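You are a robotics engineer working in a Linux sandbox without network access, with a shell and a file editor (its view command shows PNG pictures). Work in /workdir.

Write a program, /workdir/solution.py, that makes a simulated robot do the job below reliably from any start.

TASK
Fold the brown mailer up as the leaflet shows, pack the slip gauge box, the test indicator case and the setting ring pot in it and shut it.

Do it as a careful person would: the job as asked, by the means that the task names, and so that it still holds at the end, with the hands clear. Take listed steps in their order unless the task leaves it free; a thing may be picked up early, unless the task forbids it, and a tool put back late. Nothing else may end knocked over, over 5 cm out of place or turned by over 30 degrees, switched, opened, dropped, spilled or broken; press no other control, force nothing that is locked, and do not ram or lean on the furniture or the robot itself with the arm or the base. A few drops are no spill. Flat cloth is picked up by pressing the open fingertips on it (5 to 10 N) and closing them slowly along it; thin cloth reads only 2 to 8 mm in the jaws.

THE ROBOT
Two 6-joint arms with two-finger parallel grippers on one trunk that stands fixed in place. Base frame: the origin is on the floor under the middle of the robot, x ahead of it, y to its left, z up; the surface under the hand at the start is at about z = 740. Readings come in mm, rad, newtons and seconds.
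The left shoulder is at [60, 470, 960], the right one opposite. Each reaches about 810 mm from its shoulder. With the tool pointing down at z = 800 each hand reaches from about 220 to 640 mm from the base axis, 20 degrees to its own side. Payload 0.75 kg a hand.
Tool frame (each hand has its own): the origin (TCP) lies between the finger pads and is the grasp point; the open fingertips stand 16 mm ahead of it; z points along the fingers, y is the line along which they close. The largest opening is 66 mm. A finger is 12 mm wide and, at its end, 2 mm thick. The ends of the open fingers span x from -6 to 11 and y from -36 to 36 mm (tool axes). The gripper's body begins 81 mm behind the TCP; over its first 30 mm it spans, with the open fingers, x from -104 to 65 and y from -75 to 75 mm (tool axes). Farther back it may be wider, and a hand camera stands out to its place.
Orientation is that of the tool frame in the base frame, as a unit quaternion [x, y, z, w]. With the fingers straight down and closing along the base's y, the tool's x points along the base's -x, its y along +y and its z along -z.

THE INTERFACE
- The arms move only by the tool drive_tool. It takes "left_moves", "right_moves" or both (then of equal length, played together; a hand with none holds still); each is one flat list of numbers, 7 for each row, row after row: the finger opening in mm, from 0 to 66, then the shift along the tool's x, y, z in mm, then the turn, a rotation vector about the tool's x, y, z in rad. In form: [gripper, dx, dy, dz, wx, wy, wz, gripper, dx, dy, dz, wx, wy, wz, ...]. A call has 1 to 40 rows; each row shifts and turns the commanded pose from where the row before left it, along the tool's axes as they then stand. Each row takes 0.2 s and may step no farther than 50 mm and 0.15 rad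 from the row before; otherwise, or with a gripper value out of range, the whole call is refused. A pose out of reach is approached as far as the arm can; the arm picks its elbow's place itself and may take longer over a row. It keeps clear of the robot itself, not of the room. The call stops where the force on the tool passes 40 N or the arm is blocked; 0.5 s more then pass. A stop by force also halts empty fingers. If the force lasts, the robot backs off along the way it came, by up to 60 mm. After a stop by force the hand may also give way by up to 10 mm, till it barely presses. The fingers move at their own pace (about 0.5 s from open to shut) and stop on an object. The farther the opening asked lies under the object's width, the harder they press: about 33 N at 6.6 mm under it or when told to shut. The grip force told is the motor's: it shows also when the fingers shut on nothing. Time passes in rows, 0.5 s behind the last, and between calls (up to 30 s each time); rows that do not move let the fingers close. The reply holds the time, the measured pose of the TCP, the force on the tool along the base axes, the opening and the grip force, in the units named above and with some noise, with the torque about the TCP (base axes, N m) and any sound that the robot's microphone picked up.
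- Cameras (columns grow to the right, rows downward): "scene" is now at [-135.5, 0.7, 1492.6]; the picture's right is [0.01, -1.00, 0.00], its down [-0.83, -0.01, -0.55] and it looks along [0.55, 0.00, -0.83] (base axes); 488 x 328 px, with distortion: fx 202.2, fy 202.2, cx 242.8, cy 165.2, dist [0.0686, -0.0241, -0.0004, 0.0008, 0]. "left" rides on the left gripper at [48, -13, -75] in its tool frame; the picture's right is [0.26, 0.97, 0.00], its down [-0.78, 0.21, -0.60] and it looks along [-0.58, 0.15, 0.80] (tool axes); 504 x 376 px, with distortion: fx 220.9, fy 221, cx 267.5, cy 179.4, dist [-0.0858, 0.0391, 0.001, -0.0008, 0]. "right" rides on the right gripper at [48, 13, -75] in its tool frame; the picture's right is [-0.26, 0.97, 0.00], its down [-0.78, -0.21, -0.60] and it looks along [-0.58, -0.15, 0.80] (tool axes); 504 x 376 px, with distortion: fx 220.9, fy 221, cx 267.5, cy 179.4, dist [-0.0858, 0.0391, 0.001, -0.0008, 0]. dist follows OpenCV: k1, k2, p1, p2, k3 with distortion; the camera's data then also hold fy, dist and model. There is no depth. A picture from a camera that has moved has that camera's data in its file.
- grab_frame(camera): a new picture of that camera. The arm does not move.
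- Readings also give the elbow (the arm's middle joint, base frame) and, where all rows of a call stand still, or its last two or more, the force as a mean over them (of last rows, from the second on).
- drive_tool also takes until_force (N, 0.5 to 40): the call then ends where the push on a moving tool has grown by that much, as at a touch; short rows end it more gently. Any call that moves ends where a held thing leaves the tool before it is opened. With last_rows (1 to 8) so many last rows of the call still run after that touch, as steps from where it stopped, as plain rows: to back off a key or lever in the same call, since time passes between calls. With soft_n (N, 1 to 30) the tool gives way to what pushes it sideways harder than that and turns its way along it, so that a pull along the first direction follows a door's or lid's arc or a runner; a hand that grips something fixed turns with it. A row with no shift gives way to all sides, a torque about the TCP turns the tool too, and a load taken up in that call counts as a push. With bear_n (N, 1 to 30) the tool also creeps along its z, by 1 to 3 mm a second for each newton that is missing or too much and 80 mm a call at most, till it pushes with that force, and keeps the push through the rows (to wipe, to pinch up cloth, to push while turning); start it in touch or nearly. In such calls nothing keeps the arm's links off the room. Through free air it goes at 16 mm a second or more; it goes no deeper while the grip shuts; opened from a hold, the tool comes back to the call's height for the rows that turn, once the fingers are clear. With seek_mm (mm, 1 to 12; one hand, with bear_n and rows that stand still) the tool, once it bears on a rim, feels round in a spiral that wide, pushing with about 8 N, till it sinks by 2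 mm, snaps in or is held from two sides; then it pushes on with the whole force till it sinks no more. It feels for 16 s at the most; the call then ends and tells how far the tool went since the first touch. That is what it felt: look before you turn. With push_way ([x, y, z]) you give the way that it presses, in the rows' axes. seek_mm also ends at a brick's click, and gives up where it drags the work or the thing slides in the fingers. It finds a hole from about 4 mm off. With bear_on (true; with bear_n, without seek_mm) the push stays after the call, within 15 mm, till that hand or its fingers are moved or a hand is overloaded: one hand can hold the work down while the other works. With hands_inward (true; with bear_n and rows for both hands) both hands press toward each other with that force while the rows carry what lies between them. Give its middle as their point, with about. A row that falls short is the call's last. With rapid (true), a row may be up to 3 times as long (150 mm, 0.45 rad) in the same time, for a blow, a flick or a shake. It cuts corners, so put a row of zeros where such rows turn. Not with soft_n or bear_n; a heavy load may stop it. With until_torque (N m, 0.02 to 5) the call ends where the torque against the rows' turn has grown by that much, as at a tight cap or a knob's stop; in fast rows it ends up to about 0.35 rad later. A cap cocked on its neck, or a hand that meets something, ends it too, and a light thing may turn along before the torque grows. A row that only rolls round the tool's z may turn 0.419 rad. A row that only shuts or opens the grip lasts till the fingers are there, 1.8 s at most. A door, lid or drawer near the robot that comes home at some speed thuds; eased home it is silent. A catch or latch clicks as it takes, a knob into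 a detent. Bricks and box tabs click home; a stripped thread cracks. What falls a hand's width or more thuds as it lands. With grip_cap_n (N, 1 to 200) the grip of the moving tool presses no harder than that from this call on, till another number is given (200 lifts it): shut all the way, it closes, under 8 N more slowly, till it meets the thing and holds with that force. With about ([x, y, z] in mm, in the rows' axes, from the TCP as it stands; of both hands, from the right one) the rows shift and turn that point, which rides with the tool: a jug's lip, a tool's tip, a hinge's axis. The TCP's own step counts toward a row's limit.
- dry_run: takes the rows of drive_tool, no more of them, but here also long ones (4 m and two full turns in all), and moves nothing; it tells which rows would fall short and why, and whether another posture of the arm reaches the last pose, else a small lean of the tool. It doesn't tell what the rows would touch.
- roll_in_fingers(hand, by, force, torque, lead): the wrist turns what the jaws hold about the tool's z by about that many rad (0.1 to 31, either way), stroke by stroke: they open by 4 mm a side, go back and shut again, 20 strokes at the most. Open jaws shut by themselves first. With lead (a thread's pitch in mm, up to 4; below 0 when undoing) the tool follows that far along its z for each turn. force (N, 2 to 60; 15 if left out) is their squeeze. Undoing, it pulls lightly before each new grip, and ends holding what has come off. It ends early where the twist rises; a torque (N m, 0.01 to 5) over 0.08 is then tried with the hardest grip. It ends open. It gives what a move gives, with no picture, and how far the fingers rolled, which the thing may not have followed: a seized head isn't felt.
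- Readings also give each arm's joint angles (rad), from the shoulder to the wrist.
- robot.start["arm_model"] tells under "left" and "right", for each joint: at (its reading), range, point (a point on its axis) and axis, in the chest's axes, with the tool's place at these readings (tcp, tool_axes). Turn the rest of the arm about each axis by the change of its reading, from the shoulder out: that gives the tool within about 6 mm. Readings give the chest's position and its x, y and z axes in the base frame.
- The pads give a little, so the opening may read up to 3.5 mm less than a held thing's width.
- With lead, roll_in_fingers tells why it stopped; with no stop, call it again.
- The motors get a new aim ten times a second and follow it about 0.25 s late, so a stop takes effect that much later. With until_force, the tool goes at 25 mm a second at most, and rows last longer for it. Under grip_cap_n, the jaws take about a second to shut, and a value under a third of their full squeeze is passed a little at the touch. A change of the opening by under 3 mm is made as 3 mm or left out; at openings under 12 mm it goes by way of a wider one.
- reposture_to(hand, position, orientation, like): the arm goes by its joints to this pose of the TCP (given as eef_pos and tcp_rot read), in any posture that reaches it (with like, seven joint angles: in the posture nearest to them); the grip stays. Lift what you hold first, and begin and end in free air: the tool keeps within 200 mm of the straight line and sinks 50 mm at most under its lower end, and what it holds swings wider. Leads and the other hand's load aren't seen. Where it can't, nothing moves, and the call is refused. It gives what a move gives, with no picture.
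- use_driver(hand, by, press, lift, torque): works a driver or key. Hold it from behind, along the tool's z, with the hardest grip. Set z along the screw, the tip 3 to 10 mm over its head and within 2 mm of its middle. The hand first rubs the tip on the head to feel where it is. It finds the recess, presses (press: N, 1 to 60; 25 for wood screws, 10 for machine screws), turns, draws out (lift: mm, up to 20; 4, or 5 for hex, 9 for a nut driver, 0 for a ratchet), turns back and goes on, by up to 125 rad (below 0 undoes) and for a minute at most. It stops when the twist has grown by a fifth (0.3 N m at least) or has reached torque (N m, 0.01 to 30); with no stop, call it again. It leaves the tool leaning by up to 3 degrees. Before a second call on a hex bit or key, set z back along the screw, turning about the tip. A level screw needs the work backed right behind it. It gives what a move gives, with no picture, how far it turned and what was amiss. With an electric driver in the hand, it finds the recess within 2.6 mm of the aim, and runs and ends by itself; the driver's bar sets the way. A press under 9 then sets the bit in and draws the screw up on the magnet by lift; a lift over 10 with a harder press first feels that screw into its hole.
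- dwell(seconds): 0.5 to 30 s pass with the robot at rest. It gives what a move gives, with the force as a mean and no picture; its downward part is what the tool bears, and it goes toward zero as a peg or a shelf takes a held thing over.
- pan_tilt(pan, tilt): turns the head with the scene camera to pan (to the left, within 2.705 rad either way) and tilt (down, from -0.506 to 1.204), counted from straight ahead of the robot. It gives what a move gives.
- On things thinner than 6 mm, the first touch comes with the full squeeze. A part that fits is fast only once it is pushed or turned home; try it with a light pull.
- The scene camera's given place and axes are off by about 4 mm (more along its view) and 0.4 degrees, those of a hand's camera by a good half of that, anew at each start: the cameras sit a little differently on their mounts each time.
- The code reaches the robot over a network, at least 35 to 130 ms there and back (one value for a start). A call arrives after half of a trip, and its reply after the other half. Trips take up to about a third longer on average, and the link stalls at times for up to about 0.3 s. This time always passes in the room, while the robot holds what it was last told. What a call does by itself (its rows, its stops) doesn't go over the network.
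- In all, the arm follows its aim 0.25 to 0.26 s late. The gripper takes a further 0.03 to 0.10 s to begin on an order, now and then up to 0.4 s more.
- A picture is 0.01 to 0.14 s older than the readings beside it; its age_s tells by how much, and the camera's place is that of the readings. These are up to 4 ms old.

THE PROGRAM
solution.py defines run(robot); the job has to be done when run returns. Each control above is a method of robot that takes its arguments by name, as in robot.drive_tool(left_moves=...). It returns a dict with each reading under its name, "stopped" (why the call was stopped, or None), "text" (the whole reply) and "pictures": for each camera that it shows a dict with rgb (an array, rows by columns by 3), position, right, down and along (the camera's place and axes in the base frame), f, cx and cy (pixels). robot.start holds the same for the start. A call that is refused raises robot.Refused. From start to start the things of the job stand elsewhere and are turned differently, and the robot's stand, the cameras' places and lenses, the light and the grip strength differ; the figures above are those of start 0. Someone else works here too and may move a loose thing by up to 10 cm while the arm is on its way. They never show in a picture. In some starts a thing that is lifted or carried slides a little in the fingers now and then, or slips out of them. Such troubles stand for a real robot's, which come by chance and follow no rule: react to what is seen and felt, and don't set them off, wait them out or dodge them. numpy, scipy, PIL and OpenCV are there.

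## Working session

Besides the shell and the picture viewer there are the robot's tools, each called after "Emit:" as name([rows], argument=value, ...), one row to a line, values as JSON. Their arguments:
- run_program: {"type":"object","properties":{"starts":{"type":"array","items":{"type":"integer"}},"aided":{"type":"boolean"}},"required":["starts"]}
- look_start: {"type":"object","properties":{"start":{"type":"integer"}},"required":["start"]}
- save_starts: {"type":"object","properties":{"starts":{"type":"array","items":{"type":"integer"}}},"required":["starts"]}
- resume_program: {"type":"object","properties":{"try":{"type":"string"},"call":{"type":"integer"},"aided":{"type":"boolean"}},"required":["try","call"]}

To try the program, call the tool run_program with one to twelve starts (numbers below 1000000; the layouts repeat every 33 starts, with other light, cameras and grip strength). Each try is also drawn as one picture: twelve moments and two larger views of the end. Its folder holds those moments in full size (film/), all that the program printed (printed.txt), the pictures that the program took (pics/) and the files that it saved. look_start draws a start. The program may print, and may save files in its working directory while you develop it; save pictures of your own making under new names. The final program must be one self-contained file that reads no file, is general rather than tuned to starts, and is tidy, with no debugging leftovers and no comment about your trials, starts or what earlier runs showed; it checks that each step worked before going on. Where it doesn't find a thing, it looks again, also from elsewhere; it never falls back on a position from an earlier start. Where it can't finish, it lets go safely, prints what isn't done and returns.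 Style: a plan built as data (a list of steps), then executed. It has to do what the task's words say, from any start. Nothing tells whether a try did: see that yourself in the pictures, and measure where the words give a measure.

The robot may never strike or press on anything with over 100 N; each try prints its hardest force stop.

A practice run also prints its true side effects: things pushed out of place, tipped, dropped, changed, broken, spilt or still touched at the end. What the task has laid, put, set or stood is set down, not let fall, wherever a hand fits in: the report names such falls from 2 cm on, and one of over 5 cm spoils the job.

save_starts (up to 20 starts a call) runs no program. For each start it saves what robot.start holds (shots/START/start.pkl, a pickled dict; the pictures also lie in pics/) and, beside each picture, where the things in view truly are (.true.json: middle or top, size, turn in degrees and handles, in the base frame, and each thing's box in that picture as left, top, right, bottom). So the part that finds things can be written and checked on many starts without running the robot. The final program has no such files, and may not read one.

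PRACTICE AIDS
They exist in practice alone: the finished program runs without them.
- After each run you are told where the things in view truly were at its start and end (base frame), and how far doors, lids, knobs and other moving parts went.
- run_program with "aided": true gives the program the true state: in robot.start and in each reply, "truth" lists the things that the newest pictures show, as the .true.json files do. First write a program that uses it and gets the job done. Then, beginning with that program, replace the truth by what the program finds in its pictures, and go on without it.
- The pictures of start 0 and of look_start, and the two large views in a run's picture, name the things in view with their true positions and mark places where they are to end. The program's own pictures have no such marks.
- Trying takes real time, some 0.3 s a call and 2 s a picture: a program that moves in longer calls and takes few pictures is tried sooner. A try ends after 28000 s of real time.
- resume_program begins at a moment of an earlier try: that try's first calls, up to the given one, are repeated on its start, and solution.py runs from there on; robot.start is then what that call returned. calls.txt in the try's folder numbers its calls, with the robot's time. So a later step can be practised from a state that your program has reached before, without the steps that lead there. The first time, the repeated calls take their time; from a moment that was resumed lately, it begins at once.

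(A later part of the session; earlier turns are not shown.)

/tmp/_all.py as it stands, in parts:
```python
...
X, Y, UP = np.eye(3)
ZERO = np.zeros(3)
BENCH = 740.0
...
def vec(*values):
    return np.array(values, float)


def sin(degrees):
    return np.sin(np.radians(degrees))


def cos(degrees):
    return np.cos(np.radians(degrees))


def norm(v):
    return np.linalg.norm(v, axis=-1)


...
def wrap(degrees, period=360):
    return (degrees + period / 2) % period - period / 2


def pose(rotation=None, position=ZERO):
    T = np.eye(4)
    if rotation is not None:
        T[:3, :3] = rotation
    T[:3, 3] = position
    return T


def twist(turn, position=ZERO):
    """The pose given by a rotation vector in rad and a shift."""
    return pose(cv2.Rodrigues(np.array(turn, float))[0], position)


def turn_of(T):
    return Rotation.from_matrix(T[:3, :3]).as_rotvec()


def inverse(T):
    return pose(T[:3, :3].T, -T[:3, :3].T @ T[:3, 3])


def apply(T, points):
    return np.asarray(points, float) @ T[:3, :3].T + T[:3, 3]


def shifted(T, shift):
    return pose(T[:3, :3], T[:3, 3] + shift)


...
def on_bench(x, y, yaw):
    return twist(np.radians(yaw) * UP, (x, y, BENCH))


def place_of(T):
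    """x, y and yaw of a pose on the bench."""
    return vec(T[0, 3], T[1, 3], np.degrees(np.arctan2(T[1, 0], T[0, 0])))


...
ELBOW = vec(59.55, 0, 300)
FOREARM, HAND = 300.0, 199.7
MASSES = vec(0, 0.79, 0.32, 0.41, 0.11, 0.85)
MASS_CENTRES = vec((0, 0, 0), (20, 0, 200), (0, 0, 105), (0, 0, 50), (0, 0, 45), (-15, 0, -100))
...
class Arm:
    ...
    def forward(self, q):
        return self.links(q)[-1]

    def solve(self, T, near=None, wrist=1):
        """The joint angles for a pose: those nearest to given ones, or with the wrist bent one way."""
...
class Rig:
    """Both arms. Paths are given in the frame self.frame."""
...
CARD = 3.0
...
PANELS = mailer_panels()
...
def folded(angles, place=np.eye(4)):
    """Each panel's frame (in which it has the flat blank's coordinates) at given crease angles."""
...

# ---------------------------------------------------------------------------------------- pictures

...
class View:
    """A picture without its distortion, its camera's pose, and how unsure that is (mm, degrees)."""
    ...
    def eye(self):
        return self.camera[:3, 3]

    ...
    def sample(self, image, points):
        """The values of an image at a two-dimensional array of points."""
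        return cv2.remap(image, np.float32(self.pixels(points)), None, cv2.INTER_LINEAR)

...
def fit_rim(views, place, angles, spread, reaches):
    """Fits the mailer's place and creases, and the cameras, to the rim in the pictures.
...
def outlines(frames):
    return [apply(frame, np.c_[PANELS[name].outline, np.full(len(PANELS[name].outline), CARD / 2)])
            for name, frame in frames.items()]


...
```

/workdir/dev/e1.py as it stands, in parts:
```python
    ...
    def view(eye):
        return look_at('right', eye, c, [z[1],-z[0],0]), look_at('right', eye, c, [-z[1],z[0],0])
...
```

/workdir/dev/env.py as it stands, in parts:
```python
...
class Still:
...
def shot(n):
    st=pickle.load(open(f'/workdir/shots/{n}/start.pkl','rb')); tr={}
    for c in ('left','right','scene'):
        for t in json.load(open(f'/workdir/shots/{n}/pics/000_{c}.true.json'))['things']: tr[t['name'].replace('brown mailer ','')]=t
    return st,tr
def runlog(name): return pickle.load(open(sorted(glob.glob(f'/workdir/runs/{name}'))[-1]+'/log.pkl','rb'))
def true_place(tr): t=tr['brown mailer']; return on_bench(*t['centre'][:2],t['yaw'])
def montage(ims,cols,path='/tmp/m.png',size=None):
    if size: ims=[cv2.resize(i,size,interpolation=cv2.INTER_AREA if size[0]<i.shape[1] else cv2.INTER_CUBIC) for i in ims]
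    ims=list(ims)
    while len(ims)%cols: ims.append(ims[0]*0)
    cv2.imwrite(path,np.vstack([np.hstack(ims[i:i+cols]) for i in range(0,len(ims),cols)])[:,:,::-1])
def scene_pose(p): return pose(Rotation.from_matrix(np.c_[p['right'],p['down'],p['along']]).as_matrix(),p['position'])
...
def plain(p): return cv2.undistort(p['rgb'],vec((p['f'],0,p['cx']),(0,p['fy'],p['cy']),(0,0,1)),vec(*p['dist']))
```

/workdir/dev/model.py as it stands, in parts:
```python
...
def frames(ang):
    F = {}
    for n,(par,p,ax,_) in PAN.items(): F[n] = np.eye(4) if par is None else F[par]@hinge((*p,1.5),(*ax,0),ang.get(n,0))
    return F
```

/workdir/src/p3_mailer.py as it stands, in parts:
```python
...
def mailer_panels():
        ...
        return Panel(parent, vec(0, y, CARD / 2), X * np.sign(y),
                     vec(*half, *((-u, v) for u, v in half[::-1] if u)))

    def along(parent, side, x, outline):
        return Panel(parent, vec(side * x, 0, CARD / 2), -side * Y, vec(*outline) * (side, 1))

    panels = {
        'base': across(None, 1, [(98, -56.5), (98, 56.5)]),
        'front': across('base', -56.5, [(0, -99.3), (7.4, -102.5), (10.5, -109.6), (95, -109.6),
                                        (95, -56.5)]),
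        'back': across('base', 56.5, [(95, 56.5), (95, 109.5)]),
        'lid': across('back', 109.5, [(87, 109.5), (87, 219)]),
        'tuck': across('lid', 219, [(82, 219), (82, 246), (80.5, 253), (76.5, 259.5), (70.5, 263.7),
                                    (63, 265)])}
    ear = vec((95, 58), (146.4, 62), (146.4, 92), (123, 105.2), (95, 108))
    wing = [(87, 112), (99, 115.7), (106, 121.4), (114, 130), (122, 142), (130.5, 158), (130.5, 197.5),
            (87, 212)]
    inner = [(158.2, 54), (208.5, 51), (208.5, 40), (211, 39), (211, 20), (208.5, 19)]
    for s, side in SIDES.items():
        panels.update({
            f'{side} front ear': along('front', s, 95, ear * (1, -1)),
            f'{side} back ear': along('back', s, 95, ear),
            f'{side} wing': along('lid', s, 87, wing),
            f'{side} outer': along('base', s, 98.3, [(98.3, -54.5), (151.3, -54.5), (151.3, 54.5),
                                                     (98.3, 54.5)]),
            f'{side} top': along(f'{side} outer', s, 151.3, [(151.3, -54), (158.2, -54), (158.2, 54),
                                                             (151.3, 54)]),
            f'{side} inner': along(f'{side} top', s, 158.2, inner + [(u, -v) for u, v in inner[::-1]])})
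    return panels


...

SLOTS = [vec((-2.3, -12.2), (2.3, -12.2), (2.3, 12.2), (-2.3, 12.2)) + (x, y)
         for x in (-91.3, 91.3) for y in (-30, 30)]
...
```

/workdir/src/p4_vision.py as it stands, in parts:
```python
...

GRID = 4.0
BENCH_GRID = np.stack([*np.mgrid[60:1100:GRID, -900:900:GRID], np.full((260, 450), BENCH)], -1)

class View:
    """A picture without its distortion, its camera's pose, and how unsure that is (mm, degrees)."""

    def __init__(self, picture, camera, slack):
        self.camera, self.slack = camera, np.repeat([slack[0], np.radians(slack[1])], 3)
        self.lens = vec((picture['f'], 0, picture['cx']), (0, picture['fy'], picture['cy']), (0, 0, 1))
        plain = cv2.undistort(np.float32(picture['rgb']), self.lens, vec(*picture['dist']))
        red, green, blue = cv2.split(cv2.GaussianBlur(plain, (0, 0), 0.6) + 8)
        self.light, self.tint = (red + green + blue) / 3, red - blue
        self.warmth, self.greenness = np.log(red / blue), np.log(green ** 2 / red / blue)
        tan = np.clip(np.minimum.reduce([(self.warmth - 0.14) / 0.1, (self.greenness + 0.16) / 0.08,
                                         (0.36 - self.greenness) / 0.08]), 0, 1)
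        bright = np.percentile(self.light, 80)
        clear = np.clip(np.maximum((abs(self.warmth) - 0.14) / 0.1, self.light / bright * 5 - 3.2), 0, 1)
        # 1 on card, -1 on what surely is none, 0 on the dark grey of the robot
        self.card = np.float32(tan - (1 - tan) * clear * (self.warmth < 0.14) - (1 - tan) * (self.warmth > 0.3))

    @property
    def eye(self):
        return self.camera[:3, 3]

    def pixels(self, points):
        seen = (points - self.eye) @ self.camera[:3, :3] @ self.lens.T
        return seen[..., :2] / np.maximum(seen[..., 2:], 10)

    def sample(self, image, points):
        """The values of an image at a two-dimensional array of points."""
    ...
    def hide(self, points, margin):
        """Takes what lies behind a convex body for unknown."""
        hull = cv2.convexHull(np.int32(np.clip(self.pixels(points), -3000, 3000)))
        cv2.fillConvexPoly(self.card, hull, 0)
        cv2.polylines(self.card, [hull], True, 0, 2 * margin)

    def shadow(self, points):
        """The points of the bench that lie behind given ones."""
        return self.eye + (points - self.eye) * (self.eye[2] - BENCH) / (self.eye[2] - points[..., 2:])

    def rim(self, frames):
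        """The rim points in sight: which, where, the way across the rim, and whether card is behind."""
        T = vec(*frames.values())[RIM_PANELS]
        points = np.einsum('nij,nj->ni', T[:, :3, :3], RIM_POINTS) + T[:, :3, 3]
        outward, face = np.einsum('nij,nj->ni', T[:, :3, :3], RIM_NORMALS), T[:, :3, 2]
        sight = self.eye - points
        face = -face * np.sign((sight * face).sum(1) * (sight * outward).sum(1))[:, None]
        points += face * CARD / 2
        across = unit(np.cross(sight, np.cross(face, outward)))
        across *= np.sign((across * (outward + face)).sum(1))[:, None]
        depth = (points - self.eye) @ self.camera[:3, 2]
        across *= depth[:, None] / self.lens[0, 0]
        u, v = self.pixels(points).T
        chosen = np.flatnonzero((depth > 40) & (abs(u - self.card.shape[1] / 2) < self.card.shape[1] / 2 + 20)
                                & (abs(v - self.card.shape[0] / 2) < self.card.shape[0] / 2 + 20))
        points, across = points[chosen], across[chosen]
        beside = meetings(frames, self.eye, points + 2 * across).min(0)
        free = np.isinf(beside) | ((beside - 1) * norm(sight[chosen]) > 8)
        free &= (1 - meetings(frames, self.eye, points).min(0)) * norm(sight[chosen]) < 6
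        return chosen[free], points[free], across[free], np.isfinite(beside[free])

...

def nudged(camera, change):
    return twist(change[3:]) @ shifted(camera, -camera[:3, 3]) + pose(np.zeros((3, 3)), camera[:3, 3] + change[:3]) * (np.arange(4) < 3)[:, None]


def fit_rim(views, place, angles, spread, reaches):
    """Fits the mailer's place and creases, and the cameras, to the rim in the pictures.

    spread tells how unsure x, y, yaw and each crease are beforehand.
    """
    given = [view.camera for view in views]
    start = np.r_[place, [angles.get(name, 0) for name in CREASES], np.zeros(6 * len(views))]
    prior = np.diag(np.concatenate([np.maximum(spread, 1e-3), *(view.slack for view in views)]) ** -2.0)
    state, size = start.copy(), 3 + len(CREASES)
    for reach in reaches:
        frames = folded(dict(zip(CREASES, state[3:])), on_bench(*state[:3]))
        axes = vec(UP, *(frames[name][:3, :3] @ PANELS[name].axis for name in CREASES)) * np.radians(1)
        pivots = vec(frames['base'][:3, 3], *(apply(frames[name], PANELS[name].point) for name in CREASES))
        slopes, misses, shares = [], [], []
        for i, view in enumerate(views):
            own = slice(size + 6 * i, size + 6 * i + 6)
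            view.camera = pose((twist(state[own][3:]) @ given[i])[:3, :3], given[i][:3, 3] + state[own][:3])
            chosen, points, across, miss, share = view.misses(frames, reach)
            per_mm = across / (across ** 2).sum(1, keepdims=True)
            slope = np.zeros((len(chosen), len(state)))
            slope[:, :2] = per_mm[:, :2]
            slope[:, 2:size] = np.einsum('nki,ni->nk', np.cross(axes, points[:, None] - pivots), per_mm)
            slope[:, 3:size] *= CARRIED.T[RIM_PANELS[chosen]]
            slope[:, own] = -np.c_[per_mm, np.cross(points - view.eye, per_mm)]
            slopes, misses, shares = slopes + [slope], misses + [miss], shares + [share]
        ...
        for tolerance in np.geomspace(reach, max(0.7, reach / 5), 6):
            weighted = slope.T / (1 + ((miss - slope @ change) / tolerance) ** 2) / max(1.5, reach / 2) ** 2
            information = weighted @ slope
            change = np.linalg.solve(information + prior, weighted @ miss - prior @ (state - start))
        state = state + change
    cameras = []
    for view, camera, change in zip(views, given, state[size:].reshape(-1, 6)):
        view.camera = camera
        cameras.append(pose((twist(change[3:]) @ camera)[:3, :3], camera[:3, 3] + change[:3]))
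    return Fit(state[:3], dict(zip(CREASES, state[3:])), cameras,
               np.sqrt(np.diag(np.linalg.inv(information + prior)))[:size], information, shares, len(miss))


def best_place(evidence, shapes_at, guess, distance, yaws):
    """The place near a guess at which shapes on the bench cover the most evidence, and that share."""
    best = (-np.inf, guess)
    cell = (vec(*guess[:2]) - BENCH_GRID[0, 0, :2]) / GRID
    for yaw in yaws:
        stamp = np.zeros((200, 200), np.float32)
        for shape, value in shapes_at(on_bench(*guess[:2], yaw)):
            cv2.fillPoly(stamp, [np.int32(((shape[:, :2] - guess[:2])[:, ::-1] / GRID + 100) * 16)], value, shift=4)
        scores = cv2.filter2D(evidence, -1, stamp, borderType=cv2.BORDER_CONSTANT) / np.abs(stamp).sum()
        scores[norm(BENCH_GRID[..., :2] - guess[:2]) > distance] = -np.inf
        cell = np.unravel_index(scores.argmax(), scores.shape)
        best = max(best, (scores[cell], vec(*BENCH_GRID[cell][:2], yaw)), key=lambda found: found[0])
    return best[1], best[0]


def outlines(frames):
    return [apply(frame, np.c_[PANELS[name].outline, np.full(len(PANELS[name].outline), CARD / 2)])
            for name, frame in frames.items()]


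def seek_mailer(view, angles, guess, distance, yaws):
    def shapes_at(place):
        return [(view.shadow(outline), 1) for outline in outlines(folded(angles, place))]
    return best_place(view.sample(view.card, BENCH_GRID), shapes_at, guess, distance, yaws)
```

```bash
cd /workdir; cat > /tmp/t4b.py <<'EOF'
exec(open('/workdir/dev/env.py').read())
np.set_printoptions(precision=4)
D={}; M={'left':[],'right':[]}
for s in (14,26,28,9,3,31):
    L=runlog(f'069_start{s}'); p=L['pics'][0]; rig=Rig(Still(p['r']))
    pl=place_of(true_place(p['truth'])); D[s]=[]
    for p in L['pics'][1:]:
        a=getattr(rig,p['cam']); cam=scene_pose(p); v=View(p,cam,(15,2.5)); m=inverse(a.forward(p['q'][a.name])@a.lens_mount)@cam; M[a.name].append(np.r_[m[:3,3],np.degrees(turn_of(m))])
        g=fit_rim([v],pl,{},np.zeros(19),(28,20,14,9,6,4,3,3))
        D[s].append((a.name,a.solve(cam@inverse(a.lens_mount),p['q'][a.name]),g.cameras[0],g.information[-6:,-6:],pl))
print(p['right'],p['position'],p['r']['left_tcp_rot'],p['r']['left_joint angles'])
for h in M: print(np.mean(M[h],0),np.std(M[h],0))
pickle.dump(D,open('/tmp/cal.pkl','wb'))
EOF
python3 - <<'EOF'
import re
s=open('/workdir/src/p3_mailer.py').read()
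s=s.replace("[(0, -99.3), (7.4, -102.5), (10.5, -109.6), (95, -109.6),\n                                        (95, -56.5)]","[(0, -98.6), (7.6, -101.4), (11.3, -109.6), (95, -109.6),\n                                        (95, -56.5)]")
s=s.replace("(80.5, 253), (76.5, 259.5), (70.5, 263.7),\n                                    (63, 265)]","(80, 253), (76, 259), (70, 263.2),\n                                    (63, 265.2)]")
s=s.replace("vec((95, 58), (146.4, 62), (146.4, 92), (123, 105.2), (95, 108))","vec((95, 59.3), (146.7, 63), (146.7, 92), (123, 105.2), (95, 107.7))")
s=s.replace("[(87, 112), (99, 115.7), (106, 121.4), (114, 130), (122, 142), (130.5, 158), (130.5, 197.5),\n            (87, 212)]","[(87, 112.7), (99, 116.2), (106, 122), (114, 130.6), (122, 142.6), (130.6, 158.6),\n            (130.6, 196.9), (87, 212.4)]")
s=s.replace("[(158.2, 54), (208.5, 51), (208.5, 40), (211, 39), (211, 20), (208.5, 19)]","[(158.2, 53.5), (208.6, 50.5), (208.6, 40), (211.2, 39), (211.2, 20), (208.6, 19)]")
s=s.replace("[(98.3, -54.5), (151.3, -54.5), (151.3, 54.5),\n                                                     (98.3, 54.5)]","[(98.3, -56.5), (151.3, -56.5), (151.3, 56.5),\n                                                     (98.3, 56.5)]")
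s=s.replace("vec((-2.3, -12.2), (2.3, -12.2), (2.3, 12.2), (-2.3, 12.2))","vec((-2.6, -11.7), (2.6, -11.7), (2.6, 11.7), (-2.6, 11.7))")
open('/workdir/src/p3_mailer.py','w').write(s)
EOF
python3 /tmp/t4b.py
cat > /tmp/t5.py <<'EOF'
exec(open('/workdir/dev/env.py').read())
np.set_printoptions(precision=2)
D=pickle.load(open('/tmp/cal.pkl','rb')); st,_=shot(0); rig=Rig(Still(st))
def weight(a,q):
    links=a.links(q); s=a.side
    axes = vec(*(T[:3, 1] if i in (1, 2, 4) else -s * T[:3, 2] for i, T in enumerate(links))); origins = vec(*(T[:3, 3] for T in links))
    moments = vec(*(m * apply(T, c) for m, T, c in zip(MASSES, links, MASS_CENTRES)))
    levers = np.cumsum(moments[::-1], 0)[::-1] - np.cumsum(MASSES[::-1])[::-1, None] * origins
    return (np.cross(levers / 1000, -9.81 * UP) * axes).sum(1)
def cal(V,sig=(0.3,0.08),use=''):
    pl=V[0][4]; B0=on_bench(*pl); Q=np.diag(np.repeat([sig[0],np.radians(sig[1])],3)**2)
    W=[np.linalg.cholesky(np.linalg.inv(np.linalg.inv(H)/4+Q)).T for _,_,_,H,_ in V]; G=[weight(getattr(rig,v[0]),v[1]) for v in V]
    S=np.r_[np.tile(np.r_[np.radians([.8,.8,.8,2.2,1.5,2.8]),np.full(3,1.8),np.full(3,np.radians(.25))],2),6,6,.5,
      np.radians([0,.3,.3,1,1,2])*('g' in use),np.radians([0,0,0,.3,.3,.3])*('b' in use),np.full(6,.01)*('s' in use),vec(3,3,3,3,3,3)*('p' in use),np.full(12,.01)*('s' in use)*0]+1e-9
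    S=S[:51]
    def errs(x):
        x=x*S; out=[]
        for (h,q,cam,H,_),g in zip(V,G):
            a=getattr(rig,h); y=x[:12] if h=='left' else x[12:24]; sh=x[45:48] if h=='left' else x[48:51]
            C=B0@inverse(on_bench(*(pl+x[24:27])))@shifted(a.forward(q+y[:6]+x[27:33]*g+x[33:39]*np.tanh(g/.03)+x[39:45]*q),sh)@a.lens_mount@twist(y[9:],y[6:9])
            out.append(np.r_[(C-cam)[:3,3],turn_of(C@inverse(cam))])
        return np.array(out)
    act=np.flatnonzero(S>1e-8)
    def full(z): x=np.zeros(len(S)); x[act]=z; return x
    r=optimize.least_squares(lambda z: np.r_[np.concatenate([w@e for w,e in zip(W,errs(full(z)))]),z],np.zeros(len(act)),max_nfev=4)
    return full(r.x)*S,errs(full(r.x)),r.cost
for use in sys.argv[1:]:
  print('--',use)
  for s,V in D.items():
    x,e,c=cal(V,use=use); print(s,'cost %.0f'%c,'blank',x[24:27],'rms %.2f %.3f'%(e[:,:3].std(),np.degrees(e[:,3:].std())),'g' in use and np.degrees(x[28:33]),'b' in use and np.degrees(x[36:39]),'s' in use and x[39:45]*100,'p' in use and x[45:51])
EOF
python3 /tmp/t5.py - g b s p gb
```

```text
[-0.9564  0.2693  0.1136] [ 423.3 -454.3  971.3] [-0.131, 0.99, 0.004, 0.043] [-0.328, -0.304, 0.0, 1.969, 0.01, 1.389, -0.068]
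[-0.0693 -0.0919 -0.0866 -0.0939  0.0055 -0.0107] [0.3953 0.36   0.3603 0.0651 0.074  0.0813]
[-0.1577 -0.1649 -0.0062 -0.0826  0.024   0.0093] [0.3554 0.2409 0.2696 0.0831 0.0883 0.0893]
-- -
14 cost 43 blank [ 0.08  2.63 -0.01] rms 0.77 0.123 False False False False
26 cost 42 blank [0.92 0.37 0.23] rms 0.63 0.116 False False False False
28 cost 57 blank [-1.49  1.8  -0.53] rms 0.81 0.139 False False False False
9 cost 61 blank [-1.63  3.01  0.22] rms 0.96 0.153 False False False False
3 cost 35 blank [-9.76 -1.14  0.14] rms 0.73 0.123 False False False False
31 cost 57 blank [ 1.94  6.27 -0.1 ] rms 0.90 0.151 False False False False
-- g
14 cost 41 blank [-0.41  2.59 -0.01] rms 0.75 0.120 [ 0.01  0.04 -0.03 -0.07  0.18] False False False
26 cost 40 blank [0.35 0.33 0.22] rms 0.63 0.108 [ 0.01  0.02  0.05 -0.1  -0.08] False False False
28 cost 53 blank [-2.02  1.8  -0.53] rms 0.80 0.129 [ 0.01  0.02  0.24  0.18 -0.55] False False False
9 cost 57 blank [-2.17  2.94  0.23] rms 0.94 0.144 [ 0.01 -0.03  0.2   0.02 -0.7 ] False False False
3 cost 32 blank [-9.34 -0.81  0.16] rms 0.75 0.117 [-0.   -0.03 -0.24 -0.13 -0.72] False False False
31 cost 54 blank [ 2.08  6.23 -0.11] rms 0.90 0.152 [ 0.01 -0.01 -0.02  0.17 -0.67] False False False
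-- b
14 cost 42 blank [ 0.1   2.56 -0.01] rms 0.77 0.123 False [-0.01 -0.03  0.01] False False
26 cost 39 blank [0.81 0.14 0.22] rms 0.62 0.107 False [-0.01 -0.09  0.  ] False False
28 cost 53 blank [-1.69  1.8  -0.53] rms 0.80 0.130 False [ 0.06  0.   -0.03] False False
9 cost 58 blank [-1.75  3.03  0.23] rms 0.95 0.146 False [ 0.06  0.01 -0.04] False False
3 cost 32 blank [-9.59 -0.94  0.16] rms 0.73 0.119 False [-0.06 -0.04 -0.07] False False
31 cost 55 blank [ 2.1  6.3 -0.1] rms 0.90 0.149 False [-0.03  0.   -0.03] False False
-- s
14 cost 40 blank [-0.46  2.6  -0.01] rms 0.75 0.120 False False [ 0.04  0.07 -0.04  0.02  0.06 -0.01] False
26 cost 37 blank [0.54 0.35 0.22] rms 0.62 0.107 False False [ 0.12  0.42  0.35 -0.11  0.43 -0.  ] False
28 cost 50 blank [-1.52  1.82 -0.52] rms 0.78 0.129 False False [-0.02  0.02 -0.02 -0.38 -0.09 -0.08] False
9 cost 57 blank [-1.99  2.97  0.23] rms 0.94 0.146 False False [-0.09  0.19  0.12 -0.25  0.16 -0.01] False
3 cost 32 blank [-9.48 -0.85  0.15] rms 0.72 0.115 False False [ 0.03  0.35  0.23  0.16  0.16 -0.06] False
31 cost 55 blank [ 2.49  6.57 -0.07] rms 0.89 0.147 False False [-0.02  0.12  0.18  0.02 -0.1  -0.02] False
-- p
14 cost 38 blank [-0.97  2.09 -0.07] rms 0.72 0.113 False False False [ 0.78  1.16 -0.07 -0.54 -1.68  0.4 ]
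26 cost 39 blank [-0.02 -0.29  0.09] rms 0.63 0.113 False False False [ 1.3   0.81 -0.83 -1.3  -0.74 -0.5 ]
28 cost 55 blank [-0.77  2.36 -0.43] rms 0.82 0.139 False False False [-0.82 -1.19 -1.27  1.01  0.6  -0.08]
9 cost 48 blank [-3.04  2.49  0.25] rms 0.90 0.125 False False False [ 0.94  1.9  -0.64 -0.18 -2.52 -0.84]
3 cost 32 blank [-7.7  -0.32  0.28] rms 0.70 0.121 False False False [ 0.03  0.47 -2.44  1.89 -0.39  1.29]
31 cost 52 blank [ 1.22  6.56 -0.07] rms 0.87 0.146 False False False [-0.01 -1.13 -3.46 -0.29 -0.51 -0.73]
-- gb
14 cost 41 blank [-0.41  2.56 -0.01] rms 0.75 0.120 [ 0.01  0.04 -0.02 -0.05 -0.2 ] [-0.   -0.01  0.02] False False
26 cost 38 blank [0.26 0.09 0.21] rms 0.62 0.103 [ 0.01  0.02  0.11  0.07 -0.3 ] [-0.03 -0.09  0.01] False False
28 cost 51 blank [-1.99  1.63 -0.53] rms 0.80 0.127 [0.01 0.01 0.09 0.29 0.35] [ 0.05 -0.05 -0.05] False False
9 cost 57 blank [-2.14  3.    0.23] rms 0.94 0.143 [ 0.01 -0.02  0.15 -0.05 -0.18] [ 0.02  0.03 -0.03] False False
3 cost 32 blank [-9.31 -0.82  0.17] rms 0.75 0.116 [-0.01 -0.03 -0.14 -0.08  0.54] [-0.04 -0.02 -0.1 ] False False
31 cost 53 blank [ 2.04  6.19 -0.11] rms 0.90 0.153 [ 0.01 -0.02  0.07  0.24 -0.93] [-0.04 -0.04  0.02] False False
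```

```bash
cd /workdir; cat > /tmp/t5.py <<'EOF'
exec(open('/workdir/dev/env.py').read())
np.set_printoptions(precision=2)
D=pickle.load(open('/tmp/cal.pkl','rb')); st,_=shot(0); rig=Rig(Still(st))
def fw(a,q,E):
    s=a.side; joints = ((-s * UP, a.shoulder), (Y, ZERO), (Y, ELBOW), (-s * UP, 200 * UP), (Y, (FOREARM - 200) * UP), (-s * UP, HAND * UP)); T=np.eye(4)
    for (ax,at),an,e in zip(joints,q,E): T=T@twist(e[3:],at+e[:3])@twist(ax*an)
    return T
def cal(V,sig=(0.3,0.08),use='',sb=.4):
    pl=V[0][4]; B0=on_bench(*pl); Q=np.diag(np.repeat([sig[0],np.radians(sig[1])],3)**2)
    W=[np.linalg.cholesky(np.linalg.inv(np.linalg.inv(H)/4+Q)).T for _,_,_,H,_ in V]
    E=np.zeros((6,6))
    if 'p' in use: E[0,:3]=5
    if 'r' in use: E[0,3:5]=.01
    if 'l' in use: E[2,2]=E[3,2]=3
    if 'w' in use: E[1:,:3]=1.5
    if 'a' in use: E[1:,3:]=.004
    S=np.r_[np.tile(np.r_[np.radians([.8,.8,.8,2.2,1.5,2.8]),np.full(3,1.8),np.full(3,np.radians(.25)),E.ravel()],2),sb,sb,.3]
    def errs(x):
        x=x*S; out=[]
        for (h,q,cam,H,_) in V:
            a=getattr(rig,h); y=x[:48] if h=='left' else x[48:96]
            C=B0@inverse(on_bench(*(pl+x[96:])))@fw(a,q+y[:6],y[12:].reshape(6,6))@a.lens_mount@twist(y[9:12],y[6:9])
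            out.append(np.r_[(C-cam)[:3,3],turn_of(C@inverse(cam))])
        return np.array(out)
    act=np.flatnonzero(S>1e-8)
    def full(z): x=np.zeros(len(S)); x[act]=z; return x
    r=optimize.least_squares(lambda z: np.r_[np.concatenate([w@e for w,e in zip(W,errs(full(z)))]),z],np.zeros(len(act)),max_nfev=4)
    return full(r.x)*S,errs(full(r.x)),r.cost
for use in sys.argv[1:]:
  print('--',use)
  for s,V in D.items():
    x,e,c=cal(V,use=use); E=[x[o+12:o+48].reshape(6,6) for o in (0,48)]; print(s,'cost %.0f'%c,'blank',x[96:],'rms %.2f %.3f'%(e[:,:3].std(),np.degrees(e[:,3:].std())),*([E[0][0,:3],E[1][0,:3]] if 'p' in use else []),*([E[0][2:4,2],E[1][2:4,2]] if 'l' in use else []))
EOF
python3 /tmp/t5.py - p l pr
```

```text
-- -
14 cost 54 blank [ 0.04  1.39 -0.05] rms 0.79 0.121
26 cost 44 blank [0.39 0.19 0.21] rms 0.62 0.114
28 cost 66 blank [-0.67  0.9  -0.53] rms 0.87 0.138
9 cost 80 blank [-0.74  1.52  0.18] rms 0.98 0.149
3 cost 239 blank [-1.1  -0.18  0.13] rms 1.48 0.220
31 cost 153 blank [ 0.12  0.58 -0.37] rms 1.34 0.215
-- p
14 cost 38 blank [-0.01  0.03 -0.1 ] rms 0.72 0.113 [ 2.13 -0.65 -0.05] [ 0.13 -3.57  0.43]
26 cost 39 blank [-0.   -0.01 -0.  ] rms 0.64 0.113 [ 2.28  1.59 -0.88] [-1.91  0.01 -0.52]
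28 cost 56 blank [-0.01  0.04 -0.27] rms 0.82 0.139 [-1.58 -4.39 -1.35] [ 2.67 -2.48 -0.12]
9 cost 48 blank [-0.05  0.03  0.12] rms 0.90 0.125 [ 5.23  0.13 -0.61] [ 2.04 -4.37 -0.86]
3 cost 34 blank [-0.1   0.    0.34] rms 0.69 0.120 [ 5.9   0.08 -3.4 ] [ 9.52 -0.42  1.42]
31 cost 53 blank [ 0.01  0.08 -0.18] rms 0.87 0.147 [ 0.25 -6.95 -3.81] [-1.94 -6.1  -0.77]
-- l
14 cost 41 blank [-0.35  0.26 -0.14] rms 0.74 0.119 [0.9  0.64] [-1.67 -1.79]
26 cost 41 blank [ 0.06 -0.15  0.19] rms 0.64 0.113 [ 0.   -0.02] [-0.98 -0.7 ]
28 cost 58 blank [-0.24  0.06 -0.62] rms 0.83 0.139 [1.1  1.35] [-0.53 -0.14]
9 cost 73 blank [-0.84  0.65  0.09] rms 0.98 0.155 [0.73 0.91] [-1.42 -1.1 ]
3 cost 171 blank [-0.66 -0.09  0.1 ] rms 1.36 0.186 [0.3  0.46] [4.88 4.62]
31 cost 77 blank [ 0.18  0.37 -0.42] rms 1.03 0.178 [0.8  3.15] [-1.5  -2.95]
-- pr
14 cost 28 blank [-0.03  0.02  0.01] rms 0.60 0.097 [ 3.98  0.64 -0.38] [ 0.32 -3.67  0.41]
26 cost 31 blank [ 0.01 -0.01  0.03] rms 0.56 0.082 [ 1.8   1.46 -1.2 ] [-2.63  0.87 -0.21]
28 cost 43 blank [-0.    0.03 -0.19] rms 0.79 0.129 [-1.51 -4.28 -0.79] [ 1.75 -1.12  0.02]
9 cost 29 blank [-0.02  0.02  0.12] rms 0.64 0.090 [ 2.95 -1.36 -0.68] [-0.11 -2.25 -0.67]
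3 cost 30 blank [-0.1   0.01  0.3 ] rms 0.67 0.113 [ 5.76 -0.12 -3.84] [ 9.61 -0.75  0.88]
31 cost 36 blank [ 0.    0.08 -0.04] rms 0.70 0.128 [ 1.76 -5.79 -3.05] [-2.29 -6.05 -1.11]
```

```bash
cd /workdir; cat > /tmp/t7.py <<'EOF'
exec(open('/workdir/dev/env.py').read())
ims=[]
for n in range(33):
    st,tr=shot(n); p=st['pictures']['scene']; v=View(p,scene_pose(p),(4,.4))
    G=np.stack([*np.mgrid[900:140:-4.,720:-720:-4.],np.full((190,360),BENCH)],-1)
    im=v.sample(plain(p),G).copy(); px=lambda P:np.int32(np.c_[(720-P[:,1])/4,(900-P[:,0])/4])
    for o in outlines(folded({},on_bench(415,-45,-150))): cv2.polylines(im,[px(o)],True,(255,0,0),1)
    cv2.putText(im,str(n),(3,16),0,.6,(255,255,0),2); ims.append(im)
montage(ims[:20],5); montage(ims[20:],5,'/tmp/m2.png')
EOF
python3 /tmp/t7.py
```

```text
(no output)
```

View /tmp/m.png

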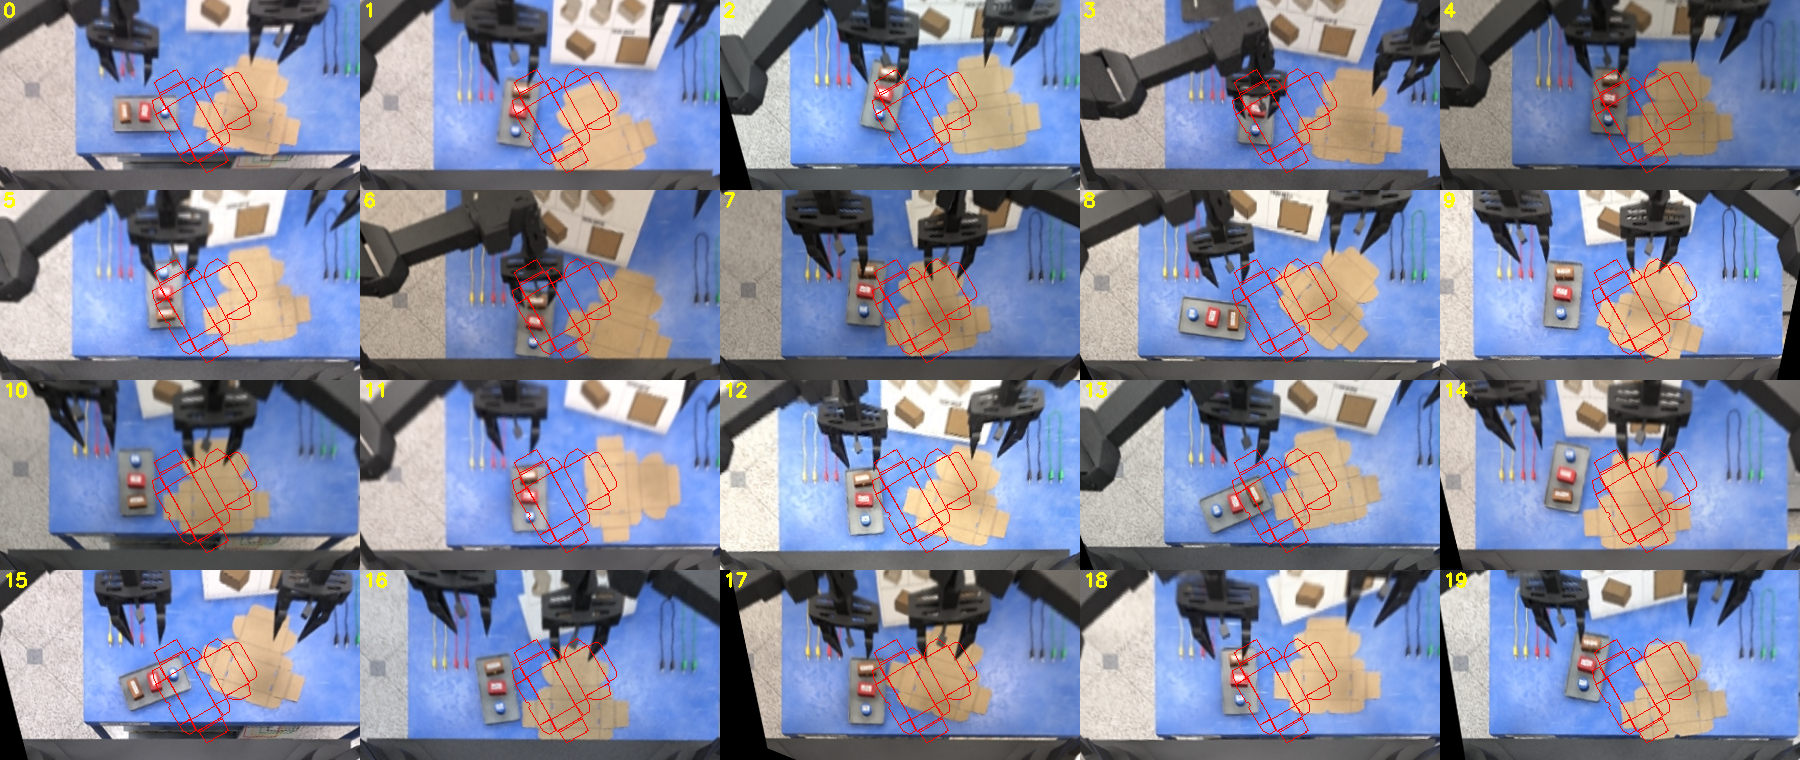

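View /tmp/m2.png

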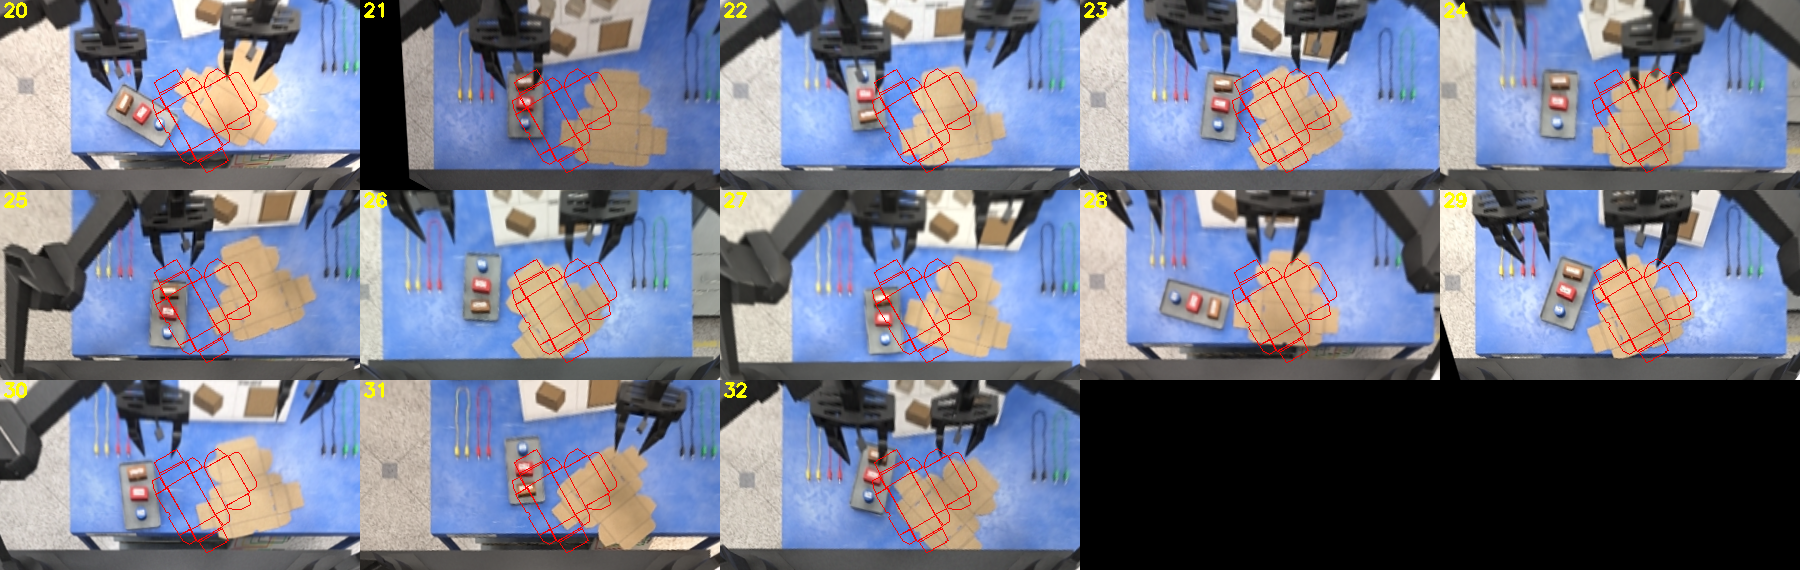

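```bash
cd /workdir; python3 - <<'EOF'
s=open('/workdir/src/p4_vision.py').read()
a=s.index("GRID = 4.0"); b=s.index("class View")
s=s[:a]+'''def soft(value, low, high):
    return np.clip((value - low) / (high - low), 0, 1)


def moved_by(T, change):
    """A pose shifted and turned about its own origin, both along the base's axes."""
    return pose((twist(change[3:]) @ T)[:3, :3], T[:3, 3] + change[:3])


def bench_grid(middle, half, step):
    x, y = np.mgrid[-half:half + 1e-6:step, -half:half + 1e-6:step]
    return np.stack([middle[0] + x, middle[1] + y, np.full(x.shape, BENCH)], -1)


def paint(grid, outline, value, image):
    """Fills an outline on the bench in an image that belongs to a grid."""
    cells = (outline[:, 1::-1] - grid[0, 0, 1::-1]) / (grid[1, 0, 0] - grid[0, 0, 0])
    return cv2.fillPoly(image, [np.int32(cells * 16)], value, shift=4)


'''+s[b:]
a=s.index("        tan = np.clip"); b=s.index("    @property\n    def eye")
s=s[:a]+'''        self.known = np.float32(plain.any(2))
        tan = soft(self.warmth, 0.14, 0.24) * soft(abs(self.greenness - 0.1), 0.26, 0.18)
        other = np.maximum.reduce([soft(-self.warmth, 0.14, 0.24), soft(self.warmth, 0.24, 0.34),
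                                   soft(self.light / np.percentile(self.light, 80), 0.64, 0.84)])
        self.card = np.float32(tan - (1 - tan) * other)     # 0 on the dark grey of the robot

'''+s[b:]
s=s.replace('''        cv2.fillConvexPoly(self.card, hull, 0)
        cv2.polylines(self.card, [hull], True, 0, 2 * margin)
''','''        cv2.fillConvexPoly(self.known, hull, 0)
        cv2.polylines(self.known, [hull], True, 0, 2 * margin)
        self.card *= self.known
''')
s=s.replace('''    def rim(self, frames):''','''    def outline(self, points):
        """The outline on the bench of what a convex body covers."""
        return cv2.convexHull(np.float32(self.shadow(points)[:, :2]))[:, 0]

    def seek(self, evidence, shapes_at, guess, distance, yaws, step):
        """The place near a guess at which shapes on the bench agree best with evidence, and how well."""
        stamps = {yaw: shapes_at(on_bench(*guess[:2], yaw)) for yaw in yaws}
        size = max(norm(shape[:, :2] - guess[:2]).max() for shapes in stamps.values() for shape, _ in shapes)
        size, distance = step * np.ceil(size / step), step * np.ceil(distance / step)
        seen = self.sample(np.float32(evidence * self.known), bench_grid(guess, size + distance, step))
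        grid, best = bench_grid(guess, size, step), (None, -np.inf)
        for yaw, shapes in stamps.items():
            stamp = np.zeros(grid.shape[:2], np.float32)
            for shape, value in shapes:
                paint(grid, shape, value, stamp)
            scores = cv2.matchTemplate(seen, stamp, cv2.TM_CCORR) / np.abs(stamp).sum()
            if scores.max() > best[1]:
                cell = vec(*np.unravel_index(scores.argmax(), scores.shape))
                best = vec(*guess[:2] + cell * step - distance, yaw), scores.max()
        return best

    def rim(self, frames):''')
a=s.index("def nudged"); b=s.index("def fit_rim"); s=s[:a]+s[b:]
s=s.replace("pose((twist(state[own][3:]) @ given[i])[:3, :3], given[i][:3, 3] + state[own][:3])","moved_by(given[i], state[own])")
s=s.replace("pose((twist(change[3:]) @ camera)[:3, :3], camera[:3, 3] + change[:3])","moved_by(camera, change)")
a=s.index("def best_place")
s=s[:a]+'''def outlines(frames):
    return [apply(frame, np.c_[PANELS[name].outline, np.full(len(PANELS[name].outline), CARD / 2)])
            for name, frame in frames.items()]


def seek_mailer(view, angles, guess, distance, yaws):
    def shapes_at(place):
        return [(view.shadow(outline), 1) for outline in outlines(folded(angles, place))]
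    return view.seek(view.card, shapes_at, guess, distance, yaws, 5)


def block(size, grown=0, base=0):
    """Points on the edges of a box with rounded corners: length, width, height and corner radius."""
    length, width, height, radius = size
    turns = np.arange(0, 360, 90)[:, None] + np.linspace(0, 90, 4)
    middles = vec((1, 1), (-1, 1), (-1, -1), (1, -1))[:, None] * (length / 2 - radius, width / 2 - radius)
    ring = (middles + (radius + grown) * np.stack([cos(turns), sin(turns)], -1)).reshape(-1, 2)
    return np.vstack([np.c_[ring, np.full(len(ring), z)] for z in (base, base + height)])


def seek_block(view, evidence, size, base, guess, distance, yaws):
    """The place of a block that stands out from what is round it, and how clearly it does."""
    def shapes_at(place):
        return [(view.outline(apply(place, block(size, grown, base))), value)
                for grown, value in ((min(size[:2]) / 7, -1), (0, 1))]
    place, _ = view.seek(evidence, shapes_at, guess, distance, yaws, min(size[:2]) / 20)
    near = np.arange(-6, 7, 1.5) if len(yaws) > 1 else [0]
    return view.seek(evidence, shapes_at, place, 12, place[2] + vec(*near), min(size[:2]) / 60)


def off_bench(view):
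    """1 where the picture shows something else than bench or card, else -1."""
    blue = view.light * np.exp(-view.warmth / 2)
    level = np.median(blue[view.warmth < -0.5])
    bench = soft(-view.warmth, 0.12, 0.2) * np.maximum(soft(blue / level, 0.8, 0.9), soft(-view.warmth, 0.4, 0.5))
    return 1 - 2 * bench
'''
open('/workdir/src/p4_vision.py','w').write(s)
EOF
cat > /tmp/t8.py <<'EOF'
exec(open('/workdir/dev/env.py').read())
ims=[]; TRAY=(260,140,14,12)
def go(n,p,tr):
    v=View(p,scene_pose(p),(4,.4)); t=time.time()
    pl,sc=seek_mailer(v,{},vec(420,-150,0),300,np.arange(-180,180,6)); f=fit_rim([v],pl,{},np.r_[20,20,10,np.zeros(16)],(4,3,2,2)); t1=time.time()
    ev=off_bench(v); ev=np.where(v.card>.5,-1,ev)
    T,s2=seek_block(v,ev,TRAY,0,vec(420,150),250,np.arange(0,180,8)); t2=time.time(); tt=tr.get('outgoing tray') or tr.get('test indicator case') or dict(centre=[0,0],yaw=0)
    print(n,f.place-place_of(true_place(tr)),'%.2f %.2f'%(sc,f.shares[0]),'tray',T[:2]-tt['centre'][:2],'%.0f'%wrap(T[2]-tt['yaw'],180),'%.2f'%s2,'%.2f %.2f'%(t1-t,t2-t1))
    G=np.stack([*np.mgrid[1000:140:-4.,720:-720:-4.],np.full((215,360),BENCH)],-1); return np.uint8(np.dstack([v.sample(np.float32(off_bench(v)),G)*120+128]*3))
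for s in (14,26,28,9,3,31):
    p=runlog(f'069_start{s}')['pics'][0]; ims.append(go(s,p,p['truth']))
for n in (0,2,4,7,12,16,20,21,30):
    st,tr=shot(n); ims.append(go(n,st['pictures']['scene'],tr))
montage(ims,5)
EOF
python3 /tmp/t8.py
```

```text
14 [ 1.1 -3.2 -0.3] 0.86 0.96 tray [ 4.3 -0.3] -90 0.75 0.08 0.02
26 [12.3  1.9  0.6] 0.82 0.97 tray [7.3 3.3] -84 0.75 0.07 0.02
28 [ 7.3  7.2 -0.1] 0.84 0.89 tray [-3.   7.3] 90 0.73 0.07 0.02
9 [7.2 4.9 0.4] 0.84 0.97 tray [2.  6.7] -89 0.77 0.08 0.02
3 [13.6  2.2  0.2] 0.78 0.95 tray [4.3 7.7] -90 0.76 0.08 0.02
31 [ 0.6  6.8 -0.3] 0.88 0.86 tray [-3.3  9.3] -85 0.71 0.08 0.02
0 [10.4 -5.   0.8] 0.81 0.92 tray [ 1.  -3.7] -89 0.81 0.08 0.02
2 [11.8 -0.  -0. ] 0.79 0.97 tray [14.3  8. ] -85 0.73 0.08 0.02
4 [ 8.2  1.8 -0.4] 0.82 0.96 tray [7.7 5.7] -90 0.65 0.08 0.02
7 [ 5.2  0.3 -0.4] 0.81 0.95 tray [-1.7  0. ] -86 0.68 0.08 0.02
12 [9.5 4.5 0.2] 0.79 0.93 tray [ 3. 10.] 89 0.77 0.08 0.02
16 [ 8.2 -7.1  0.1] 0.78 0.94 tray [ 9. -1.] 89 0.77 0.08 0.02
20 [9.3 6.1 0.9] 0.84 0.92 tray [7. 9.] -90 0.77 0.08 0.02
21 [ 5.3 -5.4  0.2] 0.83 0.97 tray [ 7.3 -3. ] -86 0.75 0.08 0.02
30 [5.2 5.2 0.2] 0.83 0.93 tray [ 6.3 10.7] -90 0.77 0.08 0.02
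```

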